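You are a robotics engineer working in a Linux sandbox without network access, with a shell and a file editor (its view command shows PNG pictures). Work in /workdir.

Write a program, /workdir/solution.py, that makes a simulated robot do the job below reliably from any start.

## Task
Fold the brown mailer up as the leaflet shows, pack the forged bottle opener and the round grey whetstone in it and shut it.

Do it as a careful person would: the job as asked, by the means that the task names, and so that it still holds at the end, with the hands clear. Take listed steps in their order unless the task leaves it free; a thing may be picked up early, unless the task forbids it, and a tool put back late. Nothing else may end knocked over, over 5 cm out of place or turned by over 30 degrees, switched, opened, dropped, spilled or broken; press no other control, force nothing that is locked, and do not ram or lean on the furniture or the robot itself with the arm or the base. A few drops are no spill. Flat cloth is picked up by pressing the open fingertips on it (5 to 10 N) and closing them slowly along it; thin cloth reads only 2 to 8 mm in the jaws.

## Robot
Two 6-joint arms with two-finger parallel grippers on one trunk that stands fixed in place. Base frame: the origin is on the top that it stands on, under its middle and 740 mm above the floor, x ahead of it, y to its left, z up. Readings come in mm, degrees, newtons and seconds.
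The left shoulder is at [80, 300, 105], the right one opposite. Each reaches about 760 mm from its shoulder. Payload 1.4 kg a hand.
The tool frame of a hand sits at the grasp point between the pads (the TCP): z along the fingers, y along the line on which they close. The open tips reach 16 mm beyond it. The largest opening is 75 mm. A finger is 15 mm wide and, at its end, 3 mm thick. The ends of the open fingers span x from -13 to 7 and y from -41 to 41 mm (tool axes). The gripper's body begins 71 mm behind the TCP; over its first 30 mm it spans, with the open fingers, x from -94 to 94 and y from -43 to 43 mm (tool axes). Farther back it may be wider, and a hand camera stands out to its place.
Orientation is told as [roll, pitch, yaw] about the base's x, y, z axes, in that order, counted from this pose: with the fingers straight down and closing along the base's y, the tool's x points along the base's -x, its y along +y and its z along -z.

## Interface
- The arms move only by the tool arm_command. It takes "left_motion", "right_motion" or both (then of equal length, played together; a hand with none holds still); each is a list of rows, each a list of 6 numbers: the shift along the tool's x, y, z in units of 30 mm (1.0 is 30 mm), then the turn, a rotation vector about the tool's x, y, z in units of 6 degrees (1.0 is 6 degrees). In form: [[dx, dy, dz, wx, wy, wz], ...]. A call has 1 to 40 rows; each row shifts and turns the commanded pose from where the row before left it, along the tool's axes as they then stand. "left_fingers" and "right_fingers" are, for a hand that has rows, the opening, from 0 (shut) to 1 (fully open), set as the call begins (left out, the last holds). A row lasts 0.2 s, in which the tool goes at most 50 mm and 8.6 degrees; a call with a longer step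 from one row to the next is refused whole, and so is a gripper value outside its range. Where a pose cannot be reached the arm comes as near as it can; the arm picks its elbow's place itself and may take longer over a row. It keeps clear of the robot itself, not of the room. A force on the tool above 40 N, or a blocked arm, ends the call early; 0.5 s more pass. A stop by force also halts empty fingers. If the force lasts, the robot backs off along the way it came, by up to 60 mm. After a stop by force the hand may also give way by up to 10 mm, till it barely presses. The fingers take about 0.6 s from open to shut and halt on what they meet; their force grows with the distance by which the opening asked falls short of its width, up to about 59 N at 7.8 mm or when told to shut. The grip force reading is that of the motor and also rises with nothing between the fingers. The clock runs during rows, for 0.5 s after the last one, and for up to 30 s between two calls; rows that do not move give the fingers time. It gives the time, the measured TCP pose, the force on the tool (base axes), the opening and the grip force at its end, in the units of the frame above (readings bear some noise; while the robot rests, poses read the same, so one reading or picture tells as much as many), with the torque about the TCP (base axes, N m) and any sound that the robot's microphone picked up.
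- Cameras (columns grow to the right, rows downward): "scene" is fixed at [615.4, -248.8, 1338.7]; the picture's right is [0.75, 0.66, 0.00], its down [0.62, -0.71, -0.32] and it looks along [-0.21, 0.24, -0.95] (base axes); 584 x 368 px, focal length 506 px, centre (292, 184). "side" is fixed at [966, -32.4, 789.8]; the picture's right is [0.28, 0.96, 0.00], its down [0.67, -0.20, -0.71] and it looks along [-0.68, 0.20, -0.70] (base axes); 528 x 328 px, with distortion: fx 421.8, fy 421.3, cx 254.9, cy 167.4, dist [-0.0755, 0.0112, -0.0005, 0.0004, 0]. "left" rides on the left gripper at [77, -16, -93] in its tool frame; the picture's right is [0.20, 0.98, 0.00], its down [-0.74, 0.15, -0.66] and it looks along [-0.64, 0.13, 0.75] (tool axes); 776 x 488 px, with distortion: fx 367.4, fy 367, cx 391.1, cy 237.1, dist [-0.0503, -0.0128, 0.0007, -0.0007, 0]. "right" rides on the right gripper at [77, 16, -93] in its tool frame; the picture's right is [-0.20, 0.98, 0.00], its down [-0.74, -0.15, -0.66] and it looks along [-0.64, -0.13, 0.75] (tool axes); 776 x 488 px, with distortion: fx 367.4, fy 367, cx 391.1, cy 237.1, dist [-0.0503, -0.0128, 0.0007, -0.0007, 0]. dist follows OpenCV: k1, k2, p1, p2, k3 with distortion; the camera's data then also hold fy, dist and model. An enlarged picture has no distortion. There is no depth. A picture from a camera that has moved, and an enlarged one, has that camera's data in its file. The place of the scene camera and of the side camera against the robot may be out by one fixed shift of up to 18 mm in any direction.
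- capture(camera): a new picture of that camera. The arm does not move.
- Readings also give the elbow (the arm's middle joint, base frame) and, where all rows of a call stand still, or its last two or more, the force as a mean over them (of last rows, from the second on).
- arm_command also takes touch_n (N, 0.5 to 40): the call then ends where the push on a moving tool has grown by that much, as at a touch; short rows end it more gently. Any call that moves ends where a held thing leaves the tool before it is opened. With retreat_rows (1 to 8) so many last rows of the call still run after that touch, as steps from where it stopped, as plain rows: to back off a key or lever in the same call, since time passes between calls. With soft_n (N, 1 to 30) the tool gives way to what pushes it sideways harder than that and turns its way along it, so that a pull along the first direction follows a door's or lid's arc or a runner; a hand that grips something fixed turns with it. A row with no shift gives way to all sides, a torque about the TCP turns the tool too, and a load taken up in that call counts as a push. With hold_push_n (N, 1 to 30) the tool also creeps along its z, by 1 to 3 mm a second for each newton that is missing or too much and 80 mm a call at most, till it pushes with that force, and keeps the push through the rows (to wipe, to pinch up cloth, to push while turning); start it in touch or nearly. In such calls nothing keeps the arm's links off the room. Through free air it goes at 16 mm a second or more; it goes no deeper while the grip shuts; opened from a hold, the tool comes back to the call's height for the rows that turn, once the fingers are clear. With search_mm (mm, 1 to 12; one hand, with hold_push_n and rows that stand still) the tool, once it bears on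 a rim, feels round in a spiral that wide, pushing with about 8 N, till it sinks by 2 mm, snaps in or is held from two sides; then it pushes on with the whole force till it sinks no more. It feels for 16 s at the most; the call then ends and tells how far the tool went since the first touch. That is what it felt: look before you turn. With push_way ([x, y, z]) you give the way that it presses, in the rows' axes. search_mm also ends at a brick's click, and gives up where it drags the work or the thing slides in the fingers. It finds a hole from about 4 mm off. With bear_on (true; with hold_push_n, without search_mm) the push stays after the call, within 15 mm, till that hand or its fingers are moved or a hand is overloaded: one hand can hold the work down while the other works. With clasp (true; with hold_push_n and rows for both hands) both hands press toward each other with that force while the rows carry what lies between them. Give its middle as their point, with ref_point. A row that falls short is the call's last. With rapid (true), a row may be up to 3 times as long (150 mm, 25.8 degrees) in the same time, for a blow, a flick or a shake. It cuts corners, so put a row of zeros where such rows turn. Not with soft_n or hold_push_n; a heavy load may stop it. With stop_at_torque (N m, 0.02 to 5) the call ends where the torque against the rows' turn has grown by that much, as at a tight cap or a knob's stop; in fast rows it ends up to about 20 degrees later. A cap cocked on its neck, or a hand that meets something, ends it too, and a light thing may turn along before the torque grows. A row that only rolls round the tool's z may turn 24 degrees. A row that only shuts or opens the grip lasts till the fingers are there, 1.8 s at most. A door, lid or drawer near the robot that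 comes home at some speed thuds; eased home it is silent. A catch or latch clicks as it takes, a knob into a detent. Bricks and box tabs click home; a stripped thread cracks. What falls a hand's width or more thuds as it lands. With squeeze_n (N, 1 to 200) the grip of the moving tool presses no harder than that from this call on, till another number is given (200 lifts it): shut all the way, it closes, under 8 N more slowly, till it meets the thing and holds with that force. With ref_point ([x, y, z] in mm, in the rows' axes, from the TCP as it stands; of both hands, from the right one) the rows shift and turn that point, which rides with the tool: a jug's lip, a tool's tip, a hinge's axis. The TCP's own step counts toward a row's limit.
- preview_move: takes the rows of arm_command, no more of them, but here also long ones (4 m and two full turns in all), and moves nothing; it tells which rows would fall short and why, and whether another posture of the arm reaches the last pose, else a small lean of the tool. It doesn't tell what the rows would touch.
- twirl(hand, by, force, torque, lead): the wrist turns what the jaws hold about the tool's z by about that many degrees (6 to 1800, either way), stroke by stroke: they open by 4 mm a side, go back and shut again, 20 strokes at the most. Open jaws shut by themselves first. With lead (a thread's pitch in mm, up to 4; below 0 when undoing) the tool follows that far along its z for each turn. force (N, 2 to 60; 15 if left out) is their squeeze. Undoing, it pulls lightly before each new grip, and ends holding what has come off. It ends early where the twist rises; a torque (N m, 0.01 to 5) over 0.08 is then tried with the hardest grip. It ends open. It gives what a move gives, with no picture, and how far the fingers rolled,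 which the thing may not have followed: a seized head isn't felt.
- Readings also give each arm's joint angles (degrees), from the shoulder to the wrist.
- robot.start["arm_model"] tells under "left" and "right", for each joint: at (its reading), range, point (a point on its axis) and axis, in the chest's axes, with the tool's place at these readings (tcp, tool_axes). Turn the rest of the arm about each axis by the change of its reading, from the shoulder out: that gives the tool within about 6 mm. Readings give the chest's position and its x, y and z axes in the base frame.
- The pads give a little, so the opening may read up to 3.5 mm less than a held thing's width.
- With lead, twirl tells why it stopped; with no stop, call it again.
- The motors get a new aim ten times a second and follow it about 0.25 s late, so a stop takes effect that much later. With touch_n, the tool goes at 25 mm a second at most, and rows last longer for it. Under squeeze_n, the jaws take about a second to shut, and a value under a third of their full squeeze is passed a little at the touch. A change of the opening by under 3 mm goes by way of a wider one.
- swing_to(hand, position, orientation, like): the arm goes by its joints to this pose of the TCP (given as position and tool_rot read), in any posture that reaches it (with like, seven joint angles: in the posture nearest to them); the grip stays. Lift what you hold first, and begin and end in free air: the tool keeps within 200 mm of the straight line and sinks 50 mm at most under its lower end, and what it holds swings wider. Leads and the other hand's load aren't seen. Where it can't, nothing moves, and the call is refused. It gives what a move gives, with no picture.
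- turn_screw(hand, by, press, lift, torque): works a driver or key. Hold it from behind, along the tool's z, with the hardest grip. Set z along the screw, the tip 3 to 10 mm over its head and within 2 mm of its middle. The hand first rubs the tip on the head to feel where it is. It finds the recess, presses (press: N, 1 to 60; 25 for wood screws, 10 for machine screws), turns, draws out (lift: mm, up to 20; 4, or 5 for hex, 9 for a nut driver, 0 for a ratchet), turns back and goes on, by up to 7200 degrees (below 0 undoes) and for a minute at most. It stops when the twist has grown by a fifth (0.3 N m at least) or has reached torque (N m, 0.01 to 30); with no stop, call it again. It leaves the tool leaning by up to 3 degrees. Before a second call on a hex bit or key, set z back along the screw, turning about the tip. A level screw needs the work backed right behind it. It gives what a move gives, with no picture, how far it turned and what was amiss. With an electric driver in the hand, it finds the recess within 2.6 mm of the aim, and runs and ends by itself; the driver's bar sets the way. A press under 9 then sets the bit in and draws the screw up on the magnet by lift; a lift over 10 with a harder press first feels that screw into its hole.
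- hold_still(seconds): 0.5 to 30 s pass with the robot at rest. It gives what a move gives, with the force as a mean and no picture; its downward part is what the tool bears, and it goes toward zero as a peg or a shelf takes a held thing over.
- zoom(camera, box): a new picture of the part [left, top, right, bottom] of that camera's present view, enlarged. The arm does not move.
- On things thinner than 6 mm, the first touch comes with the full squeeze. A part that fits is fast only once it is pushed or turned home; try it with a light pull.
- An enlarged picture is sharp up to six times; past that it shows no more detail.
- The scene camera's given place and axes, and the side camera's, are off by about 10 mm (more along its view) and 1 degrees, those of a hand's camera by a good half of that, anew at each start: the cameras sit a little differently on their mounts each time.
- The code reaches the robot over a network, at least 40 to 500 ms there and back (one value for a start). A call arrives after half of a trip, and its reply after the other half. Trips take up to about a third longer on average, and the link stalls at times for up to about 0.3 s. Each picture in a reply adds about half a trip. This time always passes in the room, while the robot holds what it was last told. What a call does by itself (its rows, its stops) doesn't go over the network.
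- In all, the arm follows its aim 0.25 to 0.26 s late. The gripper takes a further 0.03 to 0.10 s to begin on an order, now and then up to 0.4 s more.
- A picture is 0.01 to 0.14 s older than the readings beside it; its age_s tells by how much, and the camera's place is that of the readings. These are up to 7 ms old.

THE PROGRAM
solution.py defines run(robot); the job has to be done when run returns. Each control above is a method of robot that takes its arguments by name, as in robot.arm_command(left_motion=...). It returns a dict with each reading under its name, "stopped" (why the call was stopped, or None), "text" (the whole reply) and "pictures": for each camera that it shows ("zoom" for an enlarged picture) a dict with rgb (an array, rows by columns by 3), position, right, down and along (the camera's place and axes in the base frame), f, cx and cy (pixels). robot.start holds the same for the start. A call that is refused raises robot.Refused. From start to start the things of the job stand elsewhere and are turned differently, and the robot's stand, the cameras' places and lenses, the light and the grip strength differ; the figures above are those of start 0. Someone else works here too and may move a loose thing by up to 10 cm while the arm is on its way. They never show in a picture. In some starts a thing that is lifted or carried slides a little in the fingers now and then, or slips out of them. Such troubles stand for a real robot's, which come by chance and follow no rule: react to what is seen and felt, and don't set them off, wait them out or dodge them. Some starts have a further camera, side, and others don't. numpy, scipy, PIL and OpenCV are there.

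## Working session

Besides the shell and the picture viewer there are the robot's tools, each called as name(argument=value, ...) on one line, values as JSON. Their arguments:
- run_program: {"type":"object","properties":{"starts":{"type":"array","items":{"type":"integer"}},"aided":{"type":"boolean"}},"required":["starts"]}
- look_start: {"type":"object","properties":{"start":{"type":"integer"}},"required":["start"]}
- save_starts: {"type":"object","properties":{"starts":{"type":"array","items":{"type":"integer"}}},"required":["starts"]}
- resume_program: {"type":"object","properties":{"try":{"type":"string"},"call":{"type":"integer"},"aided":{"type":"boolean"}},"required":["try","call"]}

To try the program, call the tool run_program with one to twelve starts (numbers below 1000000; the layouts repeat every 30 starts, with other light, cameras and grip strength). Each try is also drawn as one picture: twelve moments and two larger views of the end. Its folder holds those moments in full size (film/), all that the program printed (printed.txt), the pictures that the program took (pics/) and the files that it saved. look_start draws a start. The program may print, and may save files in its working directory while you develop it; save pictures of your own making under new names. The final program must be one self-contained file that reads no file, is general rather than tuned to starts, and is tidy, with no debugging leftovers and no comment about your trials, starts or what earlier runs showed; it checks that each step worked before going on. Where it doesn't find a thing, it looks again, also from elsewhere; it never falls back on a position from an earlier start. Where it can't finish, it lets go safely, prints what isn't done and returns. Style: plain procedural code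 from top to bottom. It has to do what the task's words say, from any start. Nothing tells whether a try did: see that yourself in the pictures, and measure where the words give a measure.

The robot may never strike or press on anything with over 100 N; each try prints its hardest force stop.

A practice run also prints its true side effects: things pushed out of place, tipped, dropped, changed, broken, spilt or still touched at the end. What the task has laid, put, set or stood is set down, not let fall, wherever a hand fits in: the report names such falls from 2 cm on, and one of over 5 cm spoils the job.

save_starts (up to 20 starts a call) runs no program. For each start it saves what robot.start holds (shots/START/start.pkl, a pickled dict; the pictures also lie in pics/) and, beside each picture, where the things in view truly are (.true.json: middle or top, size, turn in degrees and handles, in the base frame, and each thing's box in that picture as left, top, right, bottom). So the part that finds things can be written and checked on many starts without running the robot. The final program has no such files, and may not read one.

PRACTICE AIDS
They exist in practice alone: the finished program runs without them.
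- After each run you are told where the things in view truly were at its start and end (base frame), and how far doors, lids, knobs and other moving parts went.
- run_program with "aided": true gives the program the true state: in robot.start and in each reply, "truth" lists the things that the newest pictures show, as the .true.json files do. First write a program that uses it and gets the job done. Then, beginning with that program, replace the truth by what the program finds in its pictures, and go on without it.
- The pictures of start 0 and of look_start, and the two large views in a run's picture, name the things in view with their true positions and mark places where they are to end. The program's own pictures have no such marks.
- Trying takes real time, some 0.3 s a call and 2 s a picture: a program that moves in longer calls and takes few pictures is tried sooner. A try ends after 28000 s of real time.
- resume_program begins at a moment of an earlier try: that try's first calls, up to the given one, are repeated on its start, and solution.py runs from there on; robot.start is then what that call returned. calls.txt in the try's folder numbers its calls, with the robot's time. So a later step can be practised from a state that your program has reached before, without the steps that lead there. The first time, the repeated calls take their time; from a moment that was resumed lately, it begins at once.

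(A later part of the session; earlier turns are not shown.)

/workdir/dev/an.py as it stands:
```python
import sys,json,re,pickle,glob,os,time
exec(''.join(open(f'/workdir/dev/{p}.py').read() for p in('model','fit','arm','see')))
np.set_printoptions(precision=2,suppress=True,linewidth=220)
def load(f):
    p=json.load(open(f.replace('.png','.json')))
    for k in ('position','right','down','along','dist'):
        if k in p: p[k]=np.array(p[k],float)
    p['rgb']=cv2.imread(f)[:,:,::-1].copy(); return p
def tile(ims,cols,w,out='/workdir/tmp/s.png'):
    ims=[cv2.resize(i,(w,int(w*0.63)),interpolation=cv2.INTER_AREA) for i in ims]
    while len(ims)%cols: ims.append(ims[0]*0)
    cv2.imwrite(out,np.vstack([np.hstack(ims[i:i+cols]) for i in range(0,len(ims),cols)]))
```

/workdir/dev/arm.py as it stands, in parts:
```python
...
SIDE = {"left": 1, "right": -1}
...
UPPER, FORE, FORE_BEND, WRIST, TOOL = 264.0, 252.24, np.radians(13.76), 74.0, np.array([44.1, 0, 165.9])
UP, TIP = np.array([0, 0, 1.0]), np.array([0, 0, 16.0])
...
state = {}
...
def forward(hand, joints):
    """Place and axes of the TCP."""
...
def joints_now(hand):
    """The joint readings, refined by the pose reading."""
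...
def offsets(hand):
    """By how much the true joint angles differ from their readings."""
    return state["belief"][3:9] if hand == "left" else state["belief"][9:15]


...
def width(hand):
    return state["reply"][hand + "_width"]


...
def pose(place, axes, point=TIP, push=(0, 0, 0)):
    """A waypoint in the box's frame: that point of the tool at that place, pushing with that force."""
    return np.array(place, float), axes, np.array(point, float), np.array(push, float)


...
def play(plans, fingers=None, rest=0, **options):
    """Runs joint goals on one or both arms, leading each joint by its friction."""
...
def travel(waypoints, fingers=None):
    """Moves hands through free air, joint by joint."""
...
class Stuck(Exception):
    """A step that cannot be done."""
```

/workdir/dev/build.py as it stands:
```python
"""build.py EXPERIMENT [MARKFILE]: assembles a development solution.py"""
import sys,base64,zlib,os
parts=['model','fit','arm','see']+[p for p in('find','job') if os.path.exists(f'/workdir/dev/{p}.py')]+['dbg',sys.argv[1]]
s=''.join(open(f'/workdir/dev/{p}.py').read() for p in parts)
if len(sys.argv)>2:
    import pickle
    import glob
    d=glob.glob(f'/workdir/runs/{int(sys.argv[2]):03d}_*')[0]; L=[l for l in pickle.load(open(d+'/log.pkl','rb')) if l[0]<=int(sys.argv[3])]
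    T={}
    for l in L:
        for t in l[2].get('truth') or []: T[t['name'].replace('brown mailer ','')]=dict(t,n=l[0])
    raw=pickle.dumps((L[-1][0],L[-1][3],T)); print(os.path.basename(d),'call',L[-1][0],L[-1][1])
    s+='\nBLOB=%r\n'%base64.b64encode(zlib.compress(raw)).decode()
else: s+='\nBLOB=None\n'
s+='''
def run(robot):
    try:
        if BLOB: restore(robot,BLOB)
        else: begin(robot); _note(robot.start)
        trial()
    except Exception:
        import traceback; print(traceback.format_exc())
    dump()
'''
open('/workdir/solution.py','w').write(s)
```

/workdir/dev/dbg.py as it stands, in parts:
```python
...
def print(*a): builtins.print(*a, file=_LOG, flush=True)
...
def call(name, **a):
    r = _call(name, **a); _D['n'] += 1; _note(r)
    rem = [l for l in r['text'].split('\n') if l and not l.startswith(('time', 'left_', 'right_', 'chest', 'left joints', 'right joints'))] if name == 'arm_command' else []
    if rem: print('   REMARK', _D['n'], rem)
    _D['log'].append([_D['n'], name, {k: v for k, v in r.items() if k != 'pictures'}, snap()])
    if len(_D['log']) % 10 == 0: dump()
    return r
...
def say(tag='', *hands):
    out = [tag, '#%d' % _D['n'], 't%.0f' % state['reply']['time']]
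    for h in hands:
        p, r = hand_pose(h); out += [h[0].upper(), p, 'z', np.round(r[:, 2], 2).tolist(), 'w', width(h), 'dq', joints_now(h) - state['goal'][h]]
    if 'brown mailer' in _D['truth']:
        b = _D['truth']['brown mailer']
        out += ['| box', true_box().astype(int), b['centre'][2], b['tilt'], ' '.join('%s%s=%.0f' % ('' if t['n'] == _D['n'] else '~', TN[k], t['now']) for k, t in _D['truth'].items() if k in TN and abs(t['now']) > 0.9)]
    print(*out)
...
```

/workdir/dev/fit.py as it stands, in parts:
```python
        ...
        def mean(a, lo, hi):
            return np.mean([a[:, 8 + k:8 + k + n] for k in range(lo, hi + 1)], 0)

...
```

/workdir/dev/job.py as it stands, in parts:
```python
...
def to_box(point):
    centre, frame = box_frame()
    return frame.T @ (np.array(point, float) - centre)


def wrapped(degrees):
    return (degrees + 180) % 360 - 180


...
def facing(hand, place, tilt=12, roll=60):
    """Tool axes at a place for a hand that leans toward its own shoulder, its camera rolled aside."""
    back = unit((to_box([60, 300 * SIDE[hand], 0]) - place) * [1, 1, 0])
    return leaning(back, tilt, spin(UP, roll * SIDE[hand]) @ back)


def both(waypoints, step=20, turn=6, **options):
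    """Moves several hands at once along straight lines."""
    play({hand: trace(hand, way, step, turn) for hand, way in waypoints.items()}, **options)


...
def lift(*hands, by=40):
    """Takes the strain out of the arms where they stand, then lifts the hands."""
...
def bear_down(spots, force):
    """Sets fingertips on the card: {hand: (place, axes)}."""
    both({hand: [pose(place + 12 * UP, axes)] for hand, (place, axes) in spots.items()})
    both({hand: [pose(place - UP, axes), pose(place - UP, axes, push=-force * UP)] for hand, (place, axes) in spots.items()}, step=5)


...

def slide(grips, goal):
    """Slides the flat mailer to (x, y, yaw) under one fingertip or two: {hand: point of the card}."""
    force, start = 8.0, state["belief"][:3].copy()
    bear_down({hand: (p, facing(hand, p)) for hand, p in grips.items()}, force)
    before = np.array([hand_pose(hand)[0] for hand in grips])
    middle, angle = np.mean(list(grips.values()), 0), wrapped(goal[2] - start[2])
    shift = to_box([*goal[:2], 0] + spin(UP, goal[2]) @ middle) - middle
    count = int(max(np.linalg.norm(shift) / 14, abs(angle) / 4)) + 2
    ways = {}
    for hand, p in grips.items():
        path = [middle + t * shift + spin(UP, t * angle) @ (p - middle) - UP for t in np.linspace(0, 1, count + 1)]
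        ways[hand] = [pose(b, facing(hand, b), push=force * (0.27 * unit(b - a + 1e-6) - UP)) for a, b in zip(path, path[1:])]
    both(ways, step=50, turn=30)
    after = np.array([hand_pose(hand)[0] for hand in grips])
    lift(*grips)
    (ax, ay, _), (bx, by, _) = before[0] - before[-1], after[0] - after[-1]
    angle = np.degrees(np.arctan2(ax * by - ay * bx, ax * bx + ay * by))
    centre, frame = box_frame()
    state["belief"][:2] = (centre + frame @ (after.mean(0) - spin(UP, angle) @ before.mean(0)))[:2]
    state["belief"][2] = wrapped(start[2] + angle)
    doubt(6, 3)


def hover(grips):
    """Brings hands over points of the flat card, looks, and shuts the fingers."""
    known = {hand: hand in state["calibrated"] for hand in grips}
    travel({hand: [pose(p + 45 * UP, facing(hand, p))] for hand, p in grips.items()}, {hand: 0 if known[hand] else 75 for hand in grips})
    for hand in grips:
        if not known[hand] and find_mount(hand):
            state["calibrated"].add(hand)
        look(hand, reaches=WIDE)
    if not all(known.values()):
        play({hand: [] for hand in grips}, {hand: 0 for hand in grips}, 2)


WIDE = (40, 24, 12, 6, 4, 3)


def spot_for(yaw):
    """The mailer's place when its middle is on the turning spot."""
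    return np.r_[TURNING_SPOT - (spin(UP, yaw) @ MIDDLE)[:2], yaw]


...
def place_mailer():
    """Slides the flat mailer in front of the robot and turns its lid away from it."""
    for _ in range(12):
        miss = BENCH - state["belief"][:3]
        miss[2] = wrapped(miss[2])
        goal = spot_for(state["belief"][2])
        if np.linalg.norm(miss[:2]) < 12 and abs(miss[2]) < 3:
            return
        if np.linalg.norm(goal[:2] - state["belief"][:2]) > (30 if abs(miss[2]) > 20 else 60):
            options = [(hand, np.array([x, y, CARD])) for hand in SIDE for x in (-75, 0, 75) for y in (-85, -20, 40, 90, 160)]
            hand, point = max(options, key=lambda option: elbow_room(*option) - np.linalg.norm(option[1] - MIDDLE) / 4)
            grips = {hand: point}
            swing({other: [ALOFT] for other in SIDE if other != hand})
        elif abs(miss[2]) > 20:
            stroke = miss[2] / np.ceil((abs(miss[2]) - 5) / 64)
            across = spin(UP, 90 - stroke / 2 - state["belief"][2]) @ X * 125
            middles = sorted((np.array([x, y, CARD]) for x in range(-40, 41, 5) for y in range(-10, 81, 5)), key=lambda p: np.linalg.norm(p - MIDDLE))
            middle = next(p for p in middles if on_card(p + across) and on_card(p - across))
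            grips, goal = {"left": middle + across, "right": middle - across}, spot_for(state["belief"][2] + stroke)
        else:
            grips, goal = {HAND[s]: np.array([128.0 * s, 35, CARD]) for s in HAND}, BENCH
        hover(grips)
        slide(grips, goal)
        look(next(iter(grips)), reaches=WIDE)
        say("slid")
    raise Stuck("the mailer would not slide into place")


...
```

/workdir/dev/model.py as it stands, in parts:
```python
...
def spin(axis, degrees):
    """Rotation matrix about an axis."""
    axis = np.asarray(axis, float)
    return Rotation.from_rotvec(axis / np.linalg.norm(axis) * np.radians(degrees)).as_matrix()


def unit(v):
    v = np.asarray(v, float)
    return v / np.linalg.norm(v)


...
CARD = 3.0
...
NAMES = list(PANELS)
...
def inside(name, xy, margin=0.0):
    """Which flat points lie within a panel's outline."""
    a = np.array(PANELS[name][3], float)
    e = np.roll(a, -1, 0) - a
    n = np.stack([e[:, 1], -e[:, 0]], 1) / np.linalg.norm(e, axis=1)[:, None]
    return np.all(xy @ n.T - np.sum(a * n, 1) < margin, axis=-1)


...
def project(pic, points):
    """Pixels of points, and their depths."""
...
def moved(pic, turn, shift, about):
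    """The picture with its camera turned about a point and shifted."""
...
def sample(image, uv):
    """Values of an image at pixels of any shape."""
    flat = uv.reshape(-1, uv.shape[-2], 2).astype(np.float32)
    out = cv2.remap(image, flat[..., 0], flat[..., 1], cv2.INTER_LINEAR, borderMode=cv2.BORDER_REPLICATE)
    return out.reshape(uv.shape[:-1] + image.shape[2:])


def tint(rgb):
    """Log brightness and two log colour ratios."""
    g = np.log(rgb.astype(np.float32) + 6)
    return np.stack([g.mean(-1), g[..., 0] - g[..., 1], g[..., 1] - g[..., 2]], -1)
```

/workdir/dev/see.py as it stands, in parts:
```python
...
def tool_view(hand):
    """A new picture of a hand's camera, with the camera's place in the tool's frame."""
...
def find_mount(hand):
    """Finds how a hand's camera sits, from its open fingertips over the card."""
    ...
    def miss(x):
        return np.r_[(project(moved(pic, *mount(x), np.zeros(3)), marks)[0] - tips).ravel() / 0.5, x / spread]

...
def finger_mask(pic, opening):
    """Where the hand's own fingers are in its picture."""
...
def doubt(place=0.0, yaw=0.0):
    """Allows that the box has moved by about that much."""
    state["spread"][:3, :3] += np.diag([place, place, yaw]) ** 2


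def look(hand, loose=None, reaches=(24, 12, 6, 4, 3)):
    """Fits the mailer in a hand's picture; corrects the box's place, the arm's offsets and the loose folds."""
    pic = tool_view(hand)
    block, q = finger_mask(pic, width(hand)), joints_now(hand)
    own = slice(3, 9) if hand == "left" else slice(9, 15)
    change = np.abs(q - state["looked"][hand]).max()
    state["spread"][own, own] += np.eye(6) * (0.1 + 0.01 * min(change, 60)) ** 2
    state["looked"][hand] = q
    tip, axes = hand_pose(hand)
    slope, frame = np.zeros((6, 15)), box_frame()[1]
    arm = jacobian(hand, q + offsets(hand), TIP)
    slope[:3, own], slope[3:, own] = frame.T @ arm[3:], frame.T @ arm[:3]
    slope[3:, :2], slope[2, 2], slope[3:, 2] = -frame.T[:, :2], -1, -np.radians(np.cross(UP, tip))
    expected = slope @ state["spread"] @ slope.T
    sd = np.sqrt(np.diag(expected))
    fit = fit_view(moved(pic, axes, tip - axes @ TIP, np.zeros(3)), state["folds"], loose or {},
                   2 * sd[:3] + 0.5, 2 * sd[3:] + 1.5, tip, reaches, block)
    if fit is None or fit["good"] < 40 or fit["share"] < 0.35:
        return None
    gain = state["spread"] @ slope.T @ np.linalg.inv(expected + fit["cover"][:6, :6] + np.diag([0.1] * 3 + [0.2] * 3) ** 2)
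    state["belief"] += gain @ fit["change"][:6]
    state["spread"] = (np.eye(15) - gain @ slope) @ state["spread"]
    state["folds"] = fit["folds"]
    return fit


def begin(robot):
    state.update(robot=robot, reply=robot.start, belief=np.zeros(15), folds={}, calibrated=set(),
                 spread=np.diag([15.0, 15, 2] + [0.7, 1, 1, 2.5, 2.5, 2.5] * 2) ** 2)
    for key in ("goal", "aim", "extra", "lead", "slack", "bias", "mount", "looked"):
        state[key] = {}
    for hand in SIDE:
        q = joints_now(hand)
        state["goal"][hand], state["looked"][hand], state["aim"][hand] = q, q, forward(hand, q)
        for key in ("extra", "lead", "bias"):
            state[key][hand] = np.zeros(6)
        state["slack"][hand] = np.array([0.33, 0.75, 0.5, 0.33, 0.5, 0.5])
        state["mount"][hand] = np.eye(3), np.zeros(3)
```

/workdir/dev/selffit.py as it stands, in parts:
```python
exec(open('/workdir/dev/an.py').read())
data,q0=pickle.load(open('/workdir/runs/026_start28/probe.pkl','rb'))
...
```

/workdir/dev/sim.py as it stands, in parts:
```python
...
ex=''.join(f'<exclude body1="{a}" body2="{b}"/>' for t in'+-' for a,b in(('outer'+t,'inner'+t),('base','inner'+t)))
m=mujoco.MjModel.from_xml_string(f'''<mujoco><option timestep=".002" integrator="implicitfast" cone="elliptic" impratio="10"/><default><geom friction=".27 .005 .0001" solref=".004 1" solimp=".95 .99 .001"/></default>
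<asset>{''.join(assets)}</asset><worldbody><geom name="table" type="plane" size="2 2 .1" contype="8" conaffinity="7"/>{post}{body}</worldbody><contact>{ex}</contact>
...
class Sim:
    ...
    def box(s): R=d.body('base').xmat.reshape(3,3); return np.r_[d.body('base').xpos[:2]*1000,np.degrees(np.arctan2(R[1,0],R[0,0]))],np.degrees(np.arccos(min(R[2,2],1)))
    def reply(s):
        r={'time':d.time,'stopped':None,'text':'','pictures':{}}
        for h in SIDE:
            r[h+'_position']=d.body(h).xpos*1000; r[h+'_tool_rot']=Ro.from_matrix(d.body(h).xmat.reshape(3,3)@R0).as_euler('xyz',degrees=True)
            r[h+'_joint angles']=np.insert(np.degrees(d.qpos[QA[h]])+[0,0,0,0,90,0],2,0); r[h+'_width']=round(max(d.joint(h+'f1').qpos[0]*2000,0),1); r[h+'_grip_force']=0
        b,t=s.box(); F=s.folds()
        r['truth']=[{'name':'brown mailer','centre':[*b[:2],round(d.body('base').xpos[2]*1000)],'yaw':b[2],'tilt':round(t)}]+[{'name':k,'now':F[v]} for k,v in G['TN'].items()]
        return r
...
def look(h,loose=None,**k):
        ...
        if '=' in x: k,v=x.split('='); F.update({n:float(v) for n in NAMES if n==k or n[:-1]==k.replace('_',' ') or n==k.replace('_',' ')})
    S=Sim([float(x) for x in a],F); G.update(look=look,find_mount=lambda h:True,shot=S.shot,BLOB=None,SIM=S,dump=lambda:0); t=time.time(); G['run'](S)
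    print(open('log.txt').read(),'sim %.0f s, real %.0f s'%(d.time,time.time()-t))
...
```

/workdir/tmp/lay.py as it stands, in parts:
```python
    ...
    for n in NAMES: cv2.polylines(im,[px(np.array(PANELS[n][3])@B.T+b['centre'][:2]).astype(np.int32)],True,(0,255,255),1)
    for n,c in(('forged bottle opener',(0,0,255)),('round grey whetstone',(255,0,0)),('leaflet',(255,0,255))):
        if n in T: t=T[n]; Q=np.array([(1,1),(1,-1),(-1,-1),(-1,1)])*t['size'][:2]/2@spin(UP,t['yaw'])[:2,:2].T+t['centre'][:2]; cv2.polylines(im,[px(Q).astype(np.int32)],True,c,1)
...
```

View /workdir/runs/027_start26/film.png

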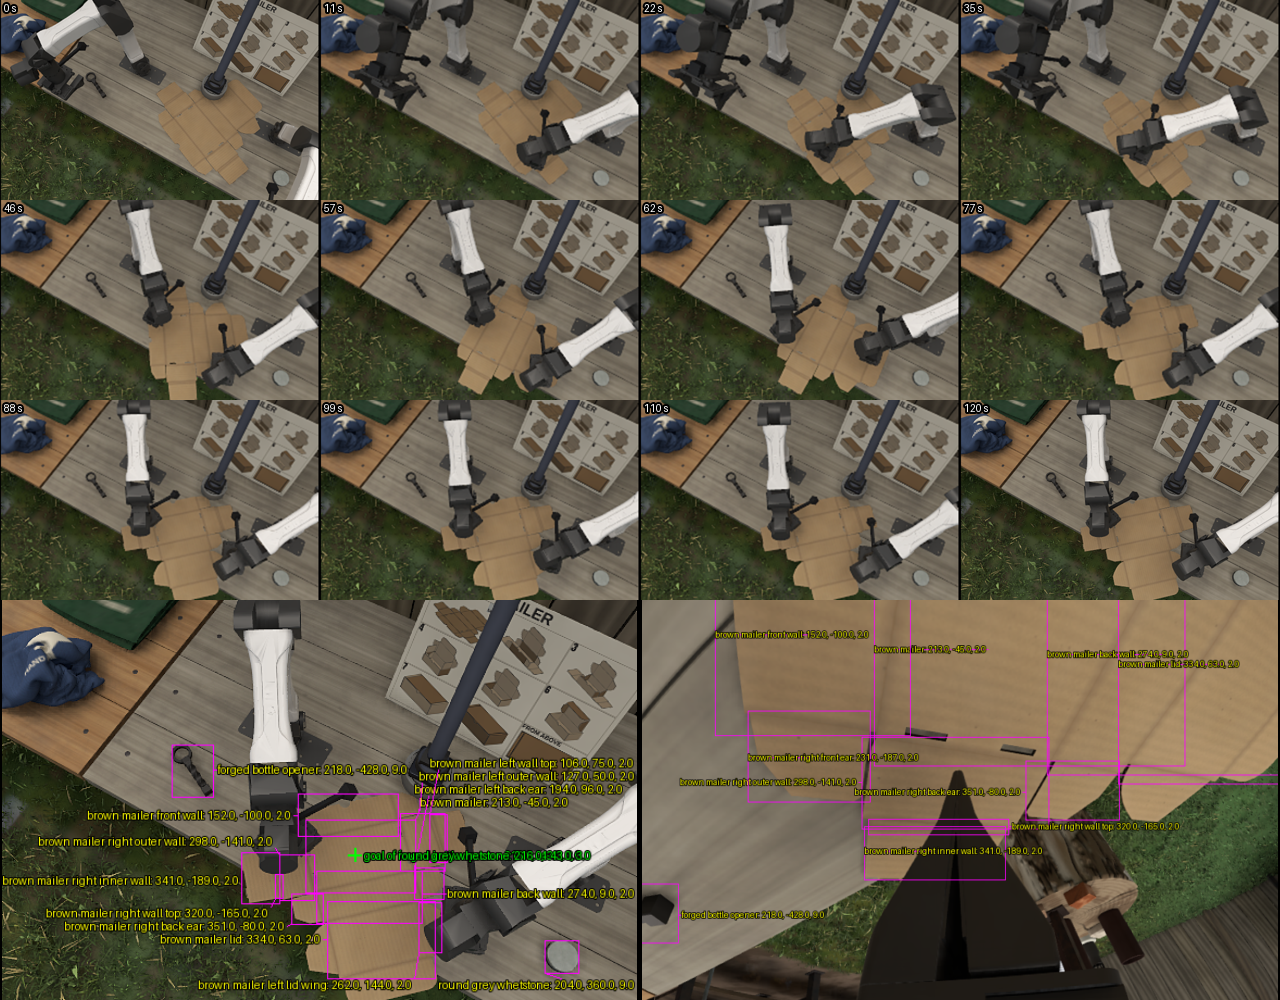

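```bash
cd /workdir; cat > tmp/c1.py <<'E'
exec(open('/workdir/dev/an.py').read())
lay=pickle.load(open('/workdir/tmp/lay.pkl','rb')); ims=[]
for k in sorted(lay):
    S=pickle.load(open(f'/workdir/shots/{k}/start.pkl','rb')); p=S['pictures']['scene']; L=lay[k]; b=L['brown mailer']; R=spin(UP,b['yaw'])
    T=tint(p['rgb']); P=np.array([(x,y,3) for x in range(-70,71,20) for y in range(-80,200,20)])@R.T+[*b['centre'][:2],0]
    c=np.median(sample(T,project(p,P)[0][None])[0],0); Q=np.array([(x,y,3) for x in(-190,-170,170,190) for y in(-100,110,150,200)])@R.T+[*b['centre'][:2],0]
    t=np.median(sample(T,project(p,Q)[0][None])[0],0); s=sample(T,project(p,np.array([L['round grey whetstone']['centre']])+[0,0,8])[0][None])[0,0]
    print('%2d'%k,'card',c,'table',t,'dw %.2f'%((c-t)@[0,1,.5]),'stone-t',s-t,'f',round(p['f']),p['position'].round(),list(S['pictures'])[3:] )
    ims.append(p['rgb'][:,:,::-1].copy()); cv2.putText(ims[-1],str(k),(5,30),0,1,(0,255,255),2)
tile(ims,5,390)
E
python3 tmp/c1.py
```

```text
 0 card [4.87 0.16 0.23] table [4.81 0.05 0.06] dw 0.20 stone-t [-0.9  -0.02 -0.04] f 506 [ 615. -249. 1339.] ['side']
 2 card [4.79 0.16 0.22] table [4.77 0.03 0.05] dw 0.21 stone-t [ 0.28 -0.08 -0.07] f 479 [ 509.   19. 1069.] ['side']
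 3 card [4.89 0.21 0.3 ] table [4.9  0.09 0.13] dw 0.20 stone-t [ 0.14 -0.05 -0.06] f 340 [ 558. -157. 1020.] ['side']
 4 card [4.68 0.19 0.25] table [4.64 0.06 0.08] dw 0.22 stone-t [ 0.24 -0.08 -0.06] f 506 [ 410.   66. 1008.] ['side']
 6 card [4.88 0.13 0.26] table [4.9  0.01 0.08] dw 0.20 stone-t [ 0.21 -0.08 -0.07] f 436 [ 411.   31. 1109.] ['side']
 7 card [4.95 0.18 0.22] table [4.89 0.08 0.06] dw 0.18 stone-t [-0.15 -0.   -0.  ] f 429 [ 363. -282. 1396.] ['side']
 8 card [4.83 0.19 0.34] table [4.84 0.07 0.17] dw 0.21 stone-t [ 0.22 -0.08 -0.09] f 388 [ 546.   35. 1102.] ['side']
 9 card [4.86 0.14 0.27] table [4.84 0.02 0.1 ] dw 0.20 stone-t [-0.14 -0.09 -0.05] f 478 [ 237.  406. 1074.] ['side']
10 card [4.78 0.18 0.29] table [4.76 0.06 0.12] dw 0.21 stone-t [ 0.21 -0.08 -0.08] f 506 [ 303.  347. 1153.] ['side']
12 card [4.86 0.17 0.33] table [4.84 0.06 0.15] dw 0.20 stone-t [ 0.28 -0.07 -0.08] f 316 [ 442.  114. 1101.] ['side']
13 card [4.69 0.17 0.29] table [4.79 0.02 0.1 ] dw 0.23 stone-t [ 0.19 -0.05 -0.07] f 401 [ 318.  192. 1095.] ['side']
14 card [4.94 0.24 0.37] table [4.87 0.12 0.2 ] dw 0.21 stone-t [ 0.3  -0.07 -0.08] f 311 [ 248.   92. 1138.] ['side']
15 card [4.75 0.18 0.25] table [4.74 0.05 0.08] dw 0.21 stone-t [-0.04 -0.03 -0.02] f 506 [ 666.    2. 1421.] ['side']
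16 card [4.8  0.15 0.28] table [4.65 0.01 0.06] dw 0.25 stone-t [-0.28 -0.02 -0.05] f 466 [ 422.  181. 1017.] ['side']
17 card [4.89 0.14 0.3 ] table [4.84 0.03 0.14] dw 0.20 stone-t [ 0.09 -0.06 -0.06] f 332 [ 345.  -16. 1102.] ['side']
18 card [4.82 0.18 0.29] table [4.72 0.07 0.12] dw 0.20 stone-t [ 0.28 -0.08 -0.07] f 446 [ 402.  -89. 1041.] ['side']
19 card [4.9  0.14 0.21] table [4.76 0.02 0.04] dw 0.21 stone-t [ 0.36 -0.07 -0.08] f 439 [ 606. -177. 1042.] ['side']
20 card [4.87 0.24 0.38] table [4.74 0.12 0.2 ] dw 0.21 stone-t [ 0.17 -0.08 -0.07] f 506 [ 673. -137. 1428.] ['side']
21 card [4.94 0.16 0.26] table [4.88 0.03 0.07] dw 0.22 stone-t [ 0.25 -0.07 -0.05] f 362 [ 331.  149. 1047.] ['side']
22 card [4.65 0.31 0.35] table [4.7  0.17 0.17] dw 0.22 stone-t [-0.32 -0.03 -0.09] f 506 [ 573.  105. 1025.] ['side']
23 card [5.13 0.09 0.23] table [ 5.08 -0.02  0.07] dw 0.19 stone-t [ 0.3  -0.08 -0.07] f 351 [ 625.   79. 1106.] ['side']
24 card [4.72 0.2  0.32] table [4.7  0.08 0.15] dw 0.20 stone-t [ 0.26 -0.09 -0.08] f 433 [ 774.  271. 1044.] ['side']
25 card [4.82 0.17 0.26] table [4.84 0.05 0.09] dw 0.21 stone-t [ 0.14 -0.   -0.01] f 381 [ 682. -432. 1063.] ['side']
26 card [4.74 0.2  0.31] table [4.64 0.08 0.13] dw 0.21 stone-t [ 0.25 -0.09 -0.06] f 499 [ 521.   36. 1017.] ['side']
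27 card [4.76 0.2  0.35] table [4.74 0.07 0.14] dw 0.24 stone-t [0.09 0.01 0.03] f 390 [ 458.  146. 1031.] ['side']
28 card [4.82 0.17 0.3 ] table [4.79 0.05 0.12] dw 0.21 stone-t [ 0.21 -0.09 -0.07] f 393 [530.  90. 968.] ['side']
31 card [4.79 0.19 0.29] table [4.8  0.07 0.13] dw 0.20 stone-t [-0.65  0.01 -0.01] f 451 [ 504.  -41. 1080.] ['side']
35 card [4.88 0.13 0.22] table [4.87 0.02 0.05] dw 0.20 stone-t [ 0.19 -0.08 -0.07] f 321 [ 448.  -95. 1125.] ['side']
41 card [4.81 0.18 0.28] table [4.82 0.05 0.1 ] dw 0.21 stone-t [ 0.22 -0.08 -0.08] f 406 [ 565.  275. 1080.] ['side']
```

View /workdir/tmp/s.png

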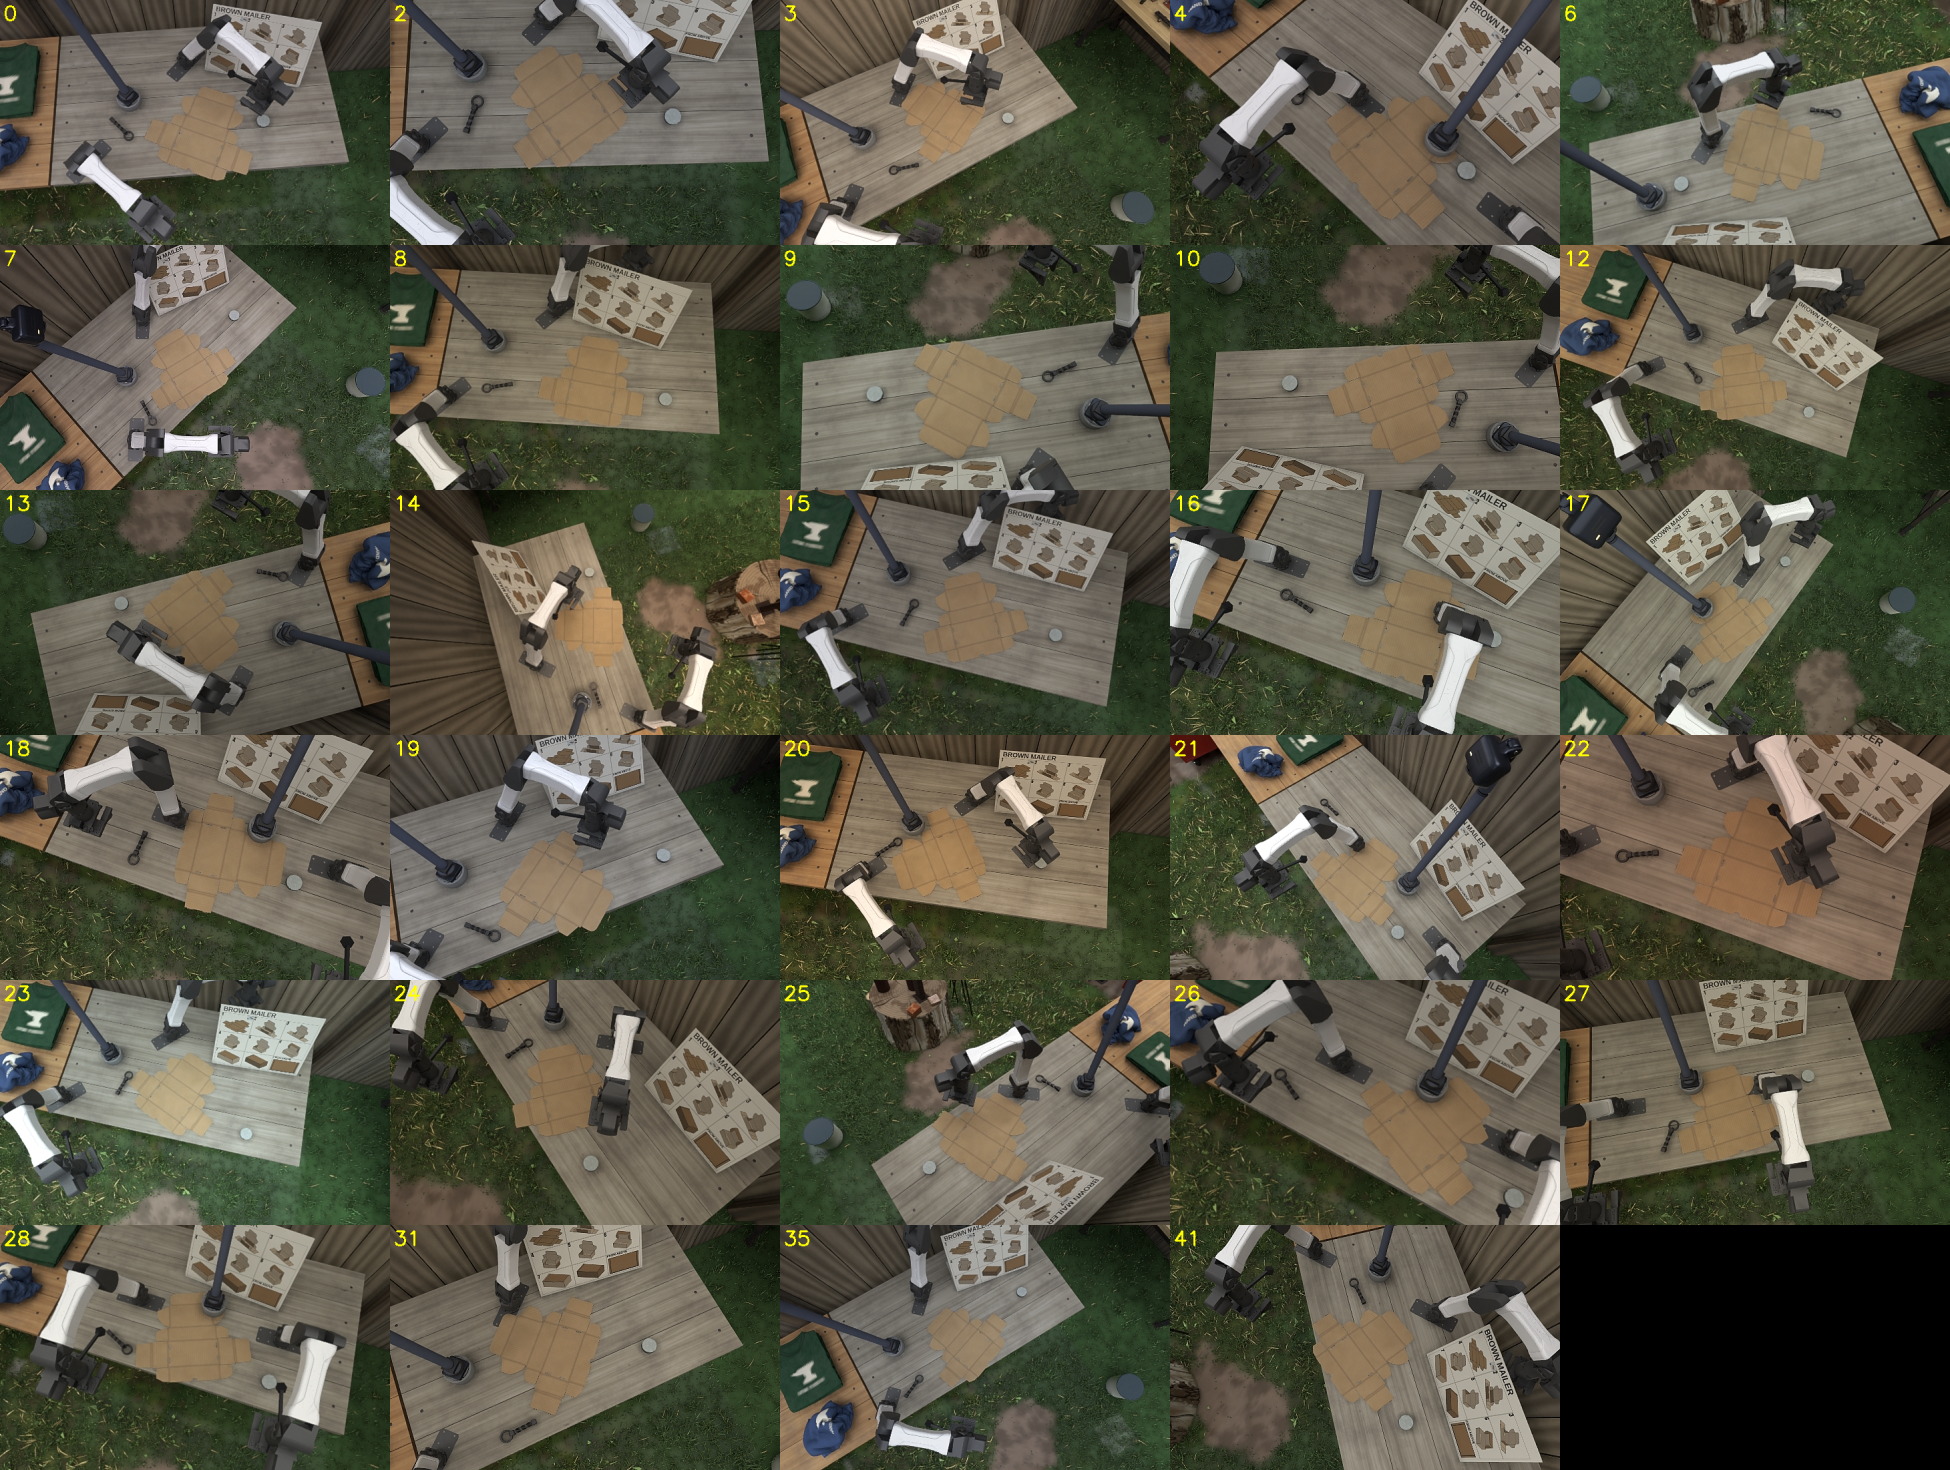

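```bash
cd /workdir; cat > dev/find.py <<'E'


CARD_TINT = np.array([0.12, 0.17])


def robot_mask(pic, skip=None):
    """Where the robot stands in a picture."""
    limbs = [([10, 0, 0], [10, 0, 50], 55), ([10, 0, 0], [10, 0, 1000], 25)]
    for hand, s in SIDE.items():
        place, axes = forward(hand, joints_now(hand))
        foot, elbow, wrist = np.array([60, 300 * s, 0]), state["reply"][hand + "_elbow"], place - axes @ TOOL
        limbs += [(foot - [0, 70, 0], foot + [0, 70, 0], 45), (foot, foot + 130 * UP, 55), (foot + 105 * UP, elbow, 45)]
        if hand != skip:
            limbs += [(elbow, wrist, 55), (wrist, place - 80 * axes[:, 2], 75), (wrist, place, 45), (wrist, place + axes @ [87, 0, -105], 25)]
    mask = np.zeros(pic["rgb"].shape[:2], np.uint8)
    for a, b, radius in limbs:
        for (u, v), depth in zip(*project(pic, np.linspace(a, b, 24))):
            if depth > 100 and max(abs(u), abs(v)) < 3000:
                cv2.circle(mask, (int(u), int(v)), int(pic["f"] * radius / depth), 1, -1)
    return mask


def picture(camera):
    """A new picture with its camera in the base frame, and with a mask of the robot."""
    if camera not in SIDE:
        pic = call("capture", camera=camera)["pictures"][camera]
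        return {**pic, "mask": robot_mask(pic)}
    pic = tool_view(camera)
    place, axes = forward(camera, joints_now(camera) + offsets(camera))
    pic = {**moved(pic, axes, place, np.zeros(3)), "mask": finger_mask(pic, width(camera))}
    pic["mask"] |= robot_mask(pic, camera)
    return pic


def from_above(pic, centre, half, cell, height):
    """A picture laid out on a level plane round a place: its tints, and where they are valid."""
    steps = np.arange(-int(half / cell), int(half / cell) + 1) * cell
    x, y = np.meshgrid(centre[0] + steps, centre[1] + steps)
    points = np.stack([x, y, np.full(x.shape, height)], -1)
    uv, depth = project(pic, points)
    rows, columns = pic["mask"].shape
    valid = (depth > 30) & (uv[..., 0] > 1) & (uv[..., 0] < columns - 2) & (uv[..., 1] > 1) & (uv[..., 1] < rows - 2)
    valid &= np.linalg.norm(points - pic["position"], axis=-1) < 4 * pic["position"][2]
    uv = np.clip(uv, -10, 2000)
    return sample(tint(cv2.GaussianBlur(pic["rgb"], (0, 0), 0.7)), uv), valid & (sample(pic["mask"], uv) == 0)


def best_match(evidence, shape, centre, cell, yaws):
    """The place, turn and score at which a stencil fits a map of evidence best."""
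    middle, best = (len(shape) - 1) / 2, (-np.inf, None)
    for yaw in yaws:
        stencil = cv2.warpAffine(shape, cv2.getRotationMatrix2D((middle, middle), -float(yaw), 1), shape.shape)
        scores = cv2.matchTemplate(evidence.astype(np.float32), stencil, cv2.TM_CCORR)
        _, score, _, at = cv2.minMaxLoc(scores)
        if score > best[0]:
            best = score, np.r_[centre[:2] + (np.array(at) - (len(scores) - 1) / 2) * cell, yaw]
    return best[1], best[0] / np.abs(shape).sum()


def find_blank(pic, centre, reach, yaws):
    """The flat mailer's place and turn near a place, from its colour against the table, and how well it fits."""
    cell, half = 5.0, 300
    steps = np.arange(-half, half + 1, cell)
    grid = np.stack(np.meshgrid(steps, steps), -1)
    card = np.any([inside(name, grid, 1.0) for name in NAMES], 0).astype(np.uint8)
    shape = card * np.where(cv2.erode(card, np.ones((13, 13))), 0.3, 1.0) - (cv2.dilate(card, np.ones((13, 13))) - card)
    colour, valid = from_above(pic, centre, half + reach, cell, CARD)
    if valid.sum() < 300:
        return None, 0.0
    bright = valid & (colour[..., 0] > np.percentile(colour[valid, 0], 85) - 0.45)
    counts = np.histogram2d(*colour[bright, 1:].T, bins=100, range=[[-0.3, 0.7]] * 2)[0]
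    counts, (da, db) = cv2.GaussianBlur(counts, (0, 0), 2), np.round(CARD_TINT * 100).astype(int)
    pairs = counts[:-da, :-db] * counts[da:, db:]
    brown = np.array(np.unravel_index(pairs.argmax(), pairs.shape)) / 100 - 0.295 + CARD_TINT
    like = np.clip(3 - np.linalg.norm(colour[..., 1:] - brown, axis=-1) / 0.036, -1, 1)
    like[colour[..., 0] < np.median(colour[bright, 0]) - 0.8] = -0.3
    return best_match(like * valid, shape.astype(np.float32), np.array(centre, float), cell, yaws)
E
cat > tmp/f1.py <<'E'
exec(open('/workdir/dev/an.py').read()); exec(open('/workdir/dev/find.py').read())
lay=pickle.load(open('/workdir/tmp/lay.pkl','rb')); np.set_printoptions(precision=0)
for k in sorted(lay):
    S=pickle.load(open(f'/workdir/shots/{k}/start.pkl','rb')); state['reply']=S; o=[]
    for cam in('scene','side'):
        p=S['pictures'][cam]; p['mask']=robot_mask(p); t=time.time()
        g,s=find_blank(p,[300,0],520,range(0,360,5)); b=lay[k]['brown mailer']; e=g-[*b['centre'][:2],b['yaw']]; e[2]=(e[2]+180)%360-180
        o+=[cam,e,'%.2f'%s]
    print(k,*o,'%.1fs'%(time.time()-t))
for d in ('027_start26','027_start28'):
  L=pickle.load(open(f'/workdir/runs/{d}/log.pkl','rb')); fs=sorted(glob.glob(f'/workdir/runs/{d}/pics/*.png')); caps=[l for l in L if l[1]=='capture']; fs=fs[-len(caps):]
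  for f,(n,name,r,s) in list(zip(fs,caps))[:20]:
    state.update(s); h='left' if 'left' in f else 'right'; P=load(f); call=lambda *a,**k:{'pictures':{h:P}}
    T={t['name']:t for t in r['truth']}
    if 'brown mailer' not in T: continue
    b=T['brown mailer']; b=np.array([*b['centre'][:2],b['yaw']])
    g,sc=find_blank(picture(h),b[:2]+[20,-15],70,b[2]+np.arange(-31,30,2)); print(d,n,h,g-b,'%.2f'%sc)
E
python3 tmp/f1.py | paste - - | column -t -s$'\t'
```

```text
bash: column: command not found
```

```bash
cd /workdir; python3 tmp/f1.py | paste - -
```

```text
0 scene [ 34. -12.   0.] 0.85 side [14.  8.  0.] 0.85 0.1s	2 scene [-20.  20.   1.] 0.76 side [25. 15.  1.] 0.71 0.2s
3 scene [-27.  -3.   0.] 0.68 side [-7. -3.  0.] 0.64 0.1s	4 scene [-6.  4.  2.] 0.77 side [4. 4. 2.] 0.75 0.1s
6 scene [-14.  -3.   0.] 0.82 side [-19.  -3.   0.] 0.39 0.1s	7 scene [22. 15. -3.] 0.85 side [17.  0.  2.] 0.86 0.1s
8 scene [-16.   1.   2.] 0.91 side [14.  1.  2.] 0.83 0.1s	9 scene [27.  8.  0.] 0.90 side [12.  8.  0.] 0.89 0.1s
10 scene [-15.  19.   2.] 0.85 side [ 0. -6.  2.] 0.87 0.1s	12 scene [-16. -26.  -2.] 0.88 side [ -1. -11.  -2.] 0.87 0.1s
13 scene [6. 6. 2.] 0.64 side [-14.  -9.   2.] 0.76 0.1s	14 scene [ -1. -13.  -1.] 0.79 side [14.  7. -1.] 0.75 0.1s
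15 scene [31. -5.  2.] 0.89 side [26.  0.  2.] 0.89 0.1s	16 scene [-3. 34.  2.] 0.55 side [-13.  14.   2.] 0.74 0.1s
17 scene [19. -8.  1.] 0.81 side [ 4. -8.  1.] 0.69 0.1s	18 scene [-18.  18.  -2.] 0.75 side [-13.  18.  -2.] 0.60 0.1s
19 scene [-13.  26.   1.] 0.77 side [-3. 11.  1.] 0.78 0.1s	20 scene [ 2. 12.  0.] 0.87 side [ -3. -18.   0.] 0.64 0.1s
21 scene [ 0. 22. -2.] 0.73 side [ 15. -13.   3.] 0.34 0.1s	22 scene [ 5. -5. -1.] 0.68 side [ 30. -20.  -1.] 0.74 0.1s
23 scene [-23.   9.  -2.] 0.93 side [ 2.  9. -2.] 0.89 0.1s	24 scene [-14. -13.  -1.] 0.70 side [26. 12. -1.] 0.70 0.1s
25 scene [41.  6.  2.] 0.84 side [11.  1.  2.] 0.69 0.1s	26 scene [ 4. -3. -1.] 0.79 side [  4. -28.  -1.] 0.66 0.1s
27 scene [  6. -45.  -2.] 0.68 side [-9.  5. -2.] 0.68 0.1s	28 scene [ 3. -9. -1.] 0.75 side [ 8. 26. -1.] 0.51 0.1s
31 scene [ 1. 27. -2.] 0.80 side [21. 17.  3.] 0.82 0.1s	35 scene [-6. -2.  2.] 0.87 side [-6.  8.  2.] 0.86 0.1s
41 scene [ 1. 15. -2.] 0.86 side [-14.   0.  -2.] 0.86 0.1s	027_start26 5 left [-10.  -5.  -1.] 0.23
027_start26 6 left [ 0.  0. -1.] 0.23	027_start26 12 left [5. 5. 1.] 0.21
027_start26 15 left [ 0.  0. -1.] 0.26	027_start26 20 left [0. 0. 1.] 0.26
027_start26 23 left [0. 0. 1.] 0.26	027_start26 28 left [ 0.  0. -1.] 0.25
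027_start26 30 left [15. 30.  7.] 0.27	027_start26 31 right [15.  5. -3.] 0.23
027_start26 32 right [ 0.  5. -1.] 0.24	027_start26 38 left [-5.  5. -1.] 0.27
027_start26 40 left [45. 35.  1.] 0.31	027_start26 41 right [-5.  0. -1.] 0.26
027_start26 46 left [-10.   0.  -1.] 0.24	027_start26 48 left [-5.  5. -1.] 0.33
027_start26 49 right [-5.  0. -1.] 0.28	027_start26 54 left [-5.  0.  1.] 0.24
027_start26 56 left [-5.  5. -1.] 0.34	027_start26 57 right [0. 0. 1.] 0.28
027_start26 62 left [-10.   5.  -1.] 0.22	027_start28 5 left [ 25. -30.  -1.] 0.24
027_start28 6 left [0. 0. 1.] 0.25	027_start28 12 left [ 0.  0. -1.] 0.26
027_start28 14 left [-5.  5. -1.] 0.23	027_start28 15 right [25. 10. -3.] 0.30
027_start28 16 right [ 0.  0. -1.] 0.30	027_start28 22 left [ 0.  0. -1.] 0.32
027_start28 24 left [-5.  5. -1.] 0.22	027_start28 25 right [ 0.  5. -1.] 0.35
027_start28 30 left [ 75.   5. -21.] 0.28	027_start28 32 left [-5. 10. -1.] 0.23
027_start28 33 right [-5. 10. -1.] 0.42	027_start28 38 left [-5.  5. -1.] 0.28
027_start28 40 left [-5. 10. -1.] 0.21	027_start28 41 right [-5. 10. -1.] 0.41
027_start28 46 left [-5.  5. -1.] 0.41	027_start28 48 right [ 0. 10. -1.] 0.35
027_start28 49 left [-5. 10. -1.] 0.31	027_start28 54 right [ 0. 10. -1.] 0.31
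027_start28 56 right [ 0. 10. -1.] 0.35	
```

```bash
cd /workdir; python3 - <<'E'
s=open('dev/job.py').read()
a=s.index('def slide(grips, goal):'); b=s.index('def spot_for(yaw):')
s=s[:a]+'''def slide(grips, goal):
    """Slides the flat mailer toward (x, y, yaw) under one fingertip or two: {hand: point of the card}."""
    force, creep = 8.0, 1.2
    bear_down({hand: (p, facing(hand, p)) for hand, p in grips.items()}, force)
    middle, angle = np.mean(list(grips.values()), 0), wrapped(goal[2] - state["belief"][2])
    shift = to_box([*goal[:2], 0] + spin(UP, goal[2]) @ middle) - middle
    count = int(max(np.linalg.norm(shift) / 14, abs(angle) / 4)) + 2
    ways = {}
    for hand, p in grips.items():
        path = [middle + t * shift + spin(UP, t * angle) @ (p - middle) - UP for t in np.linspace(0, creep, count + 1)]
        ways[hand] = [pose(b, facing(hand, b), push=force * (0.5 * unit(b - a + 1e-6) - UP)) for a, b in zip(path, path[1:])]
    both(ways, step=50, turn=30)
    lift(*grips)
    state["belief"][:3] = goal
    find_flat(grips)


def find_flat(hands):
    """Finds the flat mailer again near where it was thought to be, under these hands."""
    expected = state["belief"][:3].copy()
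    for camera in ["scene", *hands]:
        found, _ = find_blank(picture(camera), expected, 130, expected[2] + np.arange(-40, 41, 2))
        if found is not None:
            state["belief"][:3] = found + (state["scene error"] if camera == "scene" else 0)
            doubt(12, 3)
            if any(look(hand, reaches=WIDE, share=0.55) for hand in hands):
                if camera == "scene":
                    state["scene error"] = state["belief"][:3] - found
                return
    raise Stuck("the mailer is not where it was expected")


def hover(grips):
    """Brings hands over points of the flat card, looks, and shuts the fingers."""
    known = {hand: hand in state["calibrated"] for hand in grips}
    travel({hand: [pose(p + 45 * UP, facing(hand, p))] for hand, p in grips.items()}, {hand: 0 if known[hand] else 75 for hand in grips})
    state["calibrated"] |= {hand for hand in grips if not known[hand] and find_mount(hand)}
    if not any([look(hand, reaches=WIDE, share=0.55) for hand in grips]):
        find_flat(grips)
    if not all(known.values()):
        play({hand: [] for hand in grips}, {hand: 0 for hand in grips}, 2)


WIDE = (40, 24, 12, 6, 4, 3)


'''+s[b:]
s=s.replace('''        look(next(iter(grips)), reaches=WIDE)
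        say("slid")''','''        say("slid")''')
s=s.replace("< 12 and abs(miss[2]) < 3","< 14 and abs(miss[2]) < 4")
s=s.replace("stroke = miss[2] / np.ceil((abs(miss[2]) - 5) / 64)","stroke = miss[2] / np.ceil((abs(miss[2]) - 8) / 55)")
s=s.replace("spin(UP, 90 - stroke / 2 - state","spin(UP, 90 - 0.58 * stroke - state")
s=s.replace("> (30 if abs(miss[2]) > 20 else 60)","> (35 if abs(miss[2]) > 20 else 65)")
open('dev/job.py','w').write(s)
s=open('dev/see.py').read()
s=s.replace("def look(hand, loose=None, reaches=(24, 12, 6, 4, 3)):","def look(hand, loose=None, reaches=(24, 12, 6, 4, 3), share=0.35):").replace('fit["share"] < 0.35','fit["share"] < share')
s=s.replace('''    for key in ("goal",''','''    state["scene error"] = np.zeros(3)
    for key in ("goal",''')
open('dev/see.py','w').write(s)
s=open('dev/sim.py').read()
s=s.replace("G.update(look=look,","G.update(look=look,picture=lambda c:None,find_blank=lambda *a:(S.box()[0],.8),")
open('dev/sim.py','w').write(s)
E
sed -i 's/friction=".27 .005/friction=".45 .005/' dev/sim.py; python3 dev/build.py e12;  python3 dev/sim.py 217 -16 111 | cut -c1-200 | head -20
```

```text
slid #11 t18 | box [282  21 111] 1 0 
slid #20 t33 | box [241  48 168] 1 0 
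slid #28 t45 | box [ 206   38 -143] 1 0 
slid #36 t57 | box [191   6 -87] 1 0 
slid #44 t67 | box [233   3 -88] 1 0 
MARK placed 44
  landed -2.6 #50 t78 R [111.8  74.9   3. ] z [-0.32, -0.03, -0.95] w 74.7 dq [ 0.4 -0.4 -0.3  0.8  1.2 -0.1] | box [233   3 -88] 1 0 
  pinched 70.4 #51 t82 R [111.4  79.4   3.8] z [-0.33, -0.01, -0.94] w 61.2 dq [ 0.2 -0.5 -0.3 -0.5  1.9  0.2] | box [234   2 -87] 1 0 top+=1
  rolled 69.8 18 #52 t87 R [110.9  78.   11.6] z [-0.33, 0.22, -0.92] w 60.6 dq [-0.  -0.2 -0.1 -0.7  1.3 -0.4] | box [234   3 -88] 1 0 back ear+=7
  landed -2.6 #58 t95 R [112.2  75.3   3. ] z [-0.33, -0.03, -0.94] w 74.7 dq [ 0.3 -0.4 -0.3  0.8  1.1 -0.1] | box [232   2 -88] 1 0 back ear+=5
  pinched 70.4 #59 t99 R [111.2  79.6   3.7] z [-0.33, -0.01, -0.94] w 61.2 dq [ 0.  -0.5 -0.3 -0.6  1.6  0.2] | box [233   2 -87] 1 0 back=2 lid=-1 top+=1 back ear+=4
  rolled 69.8 19 #60 t104 R [110.7  77.8  11.9] z [-0.34, 0.22, -0.92] w 60.5 dq [-0.  -0.1 -0.1 -0.8  1.3 -0.4] | box [233   2 -87] 1 0 back=1 lid=-2 back ear+=6
  landed -2.5 #66 t112 R [112.1  75.2   3. ] z [-0.33, -0.03, -0.94] w 74.8 dq [ 0.2 -0.4 -0.3  0.8  1.  -0.1] | box [231   2 -88] 1 0 back ear+=5
  pinched 70.4 #67 t116 R [111.2  79.5   3.7] z [-0.33, -0.01, -0.94] w 61.1 dq [ 0.  -0.4 -0.3 -0.6  1.5  0.3] | box [232   2 -87] 1 0 back=2 lid=-1 top+=1 back ear+=4
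  rolled 69.7 21 #68 t121 R [110.7  77.6  12.5] z [-0.34, 0.24, -0.91] w 60.3 dq [-0.  -0.1 -0.1 -0.8  1.3 -0.4] | box [232   2 -87] 1 0 back=1 lid=-2 back ear+=6
  landed -2.5 #74 t130 R [112.1  75.2   3. ] z [-0.33, -0.03, -0.94] w 74.8 dq [ 0.2 -0.4 -0.3  0.8  1.  -0.1] | box [230   2 -88] 1 0 back ear+=5
  pinched 70.4 #75 t133 R [111.2  79.5   3.7] z [-0.33, -0.01, -0.94] w 61.1 dq [ 0.  -0.4 -0.3 -0.6  1.5  0.3] | box [231   2 -87] 1 0 back=2 lid=-1 top+=1 back ear+=4
  rolled 69.6 21 #76 t138 R [110.7  77.5  12.7] z [-0.34, 0.25, -0.91] w 60.3 dq [-0.  -0.1 -0.1 -0.8  1.3 -0.4] | box [231   2 -87] 1 0 back=1 lid=-2 back ear+=6
  landed -2.5 #82 t147 R [112.1  75.2   3. ] z [-0.33, -0.03, -0.94] w 74.8 dq [ 0.2 -0.4 -0.3  0.8  1.  -0.1] | box [229   2 -88] 1 0 back ear+=5
  pinched 70.4 #83 t150 R [111.2  79.5   3.7] z [-0.33, -0.01, -0.94] w 61.1 dq [ 0.  -0.4 -0.3 -0.6  1.5  0.3] | box [230   2 -87] 1 0 back=2 lid=-1 top+=1 back ear+=4
```

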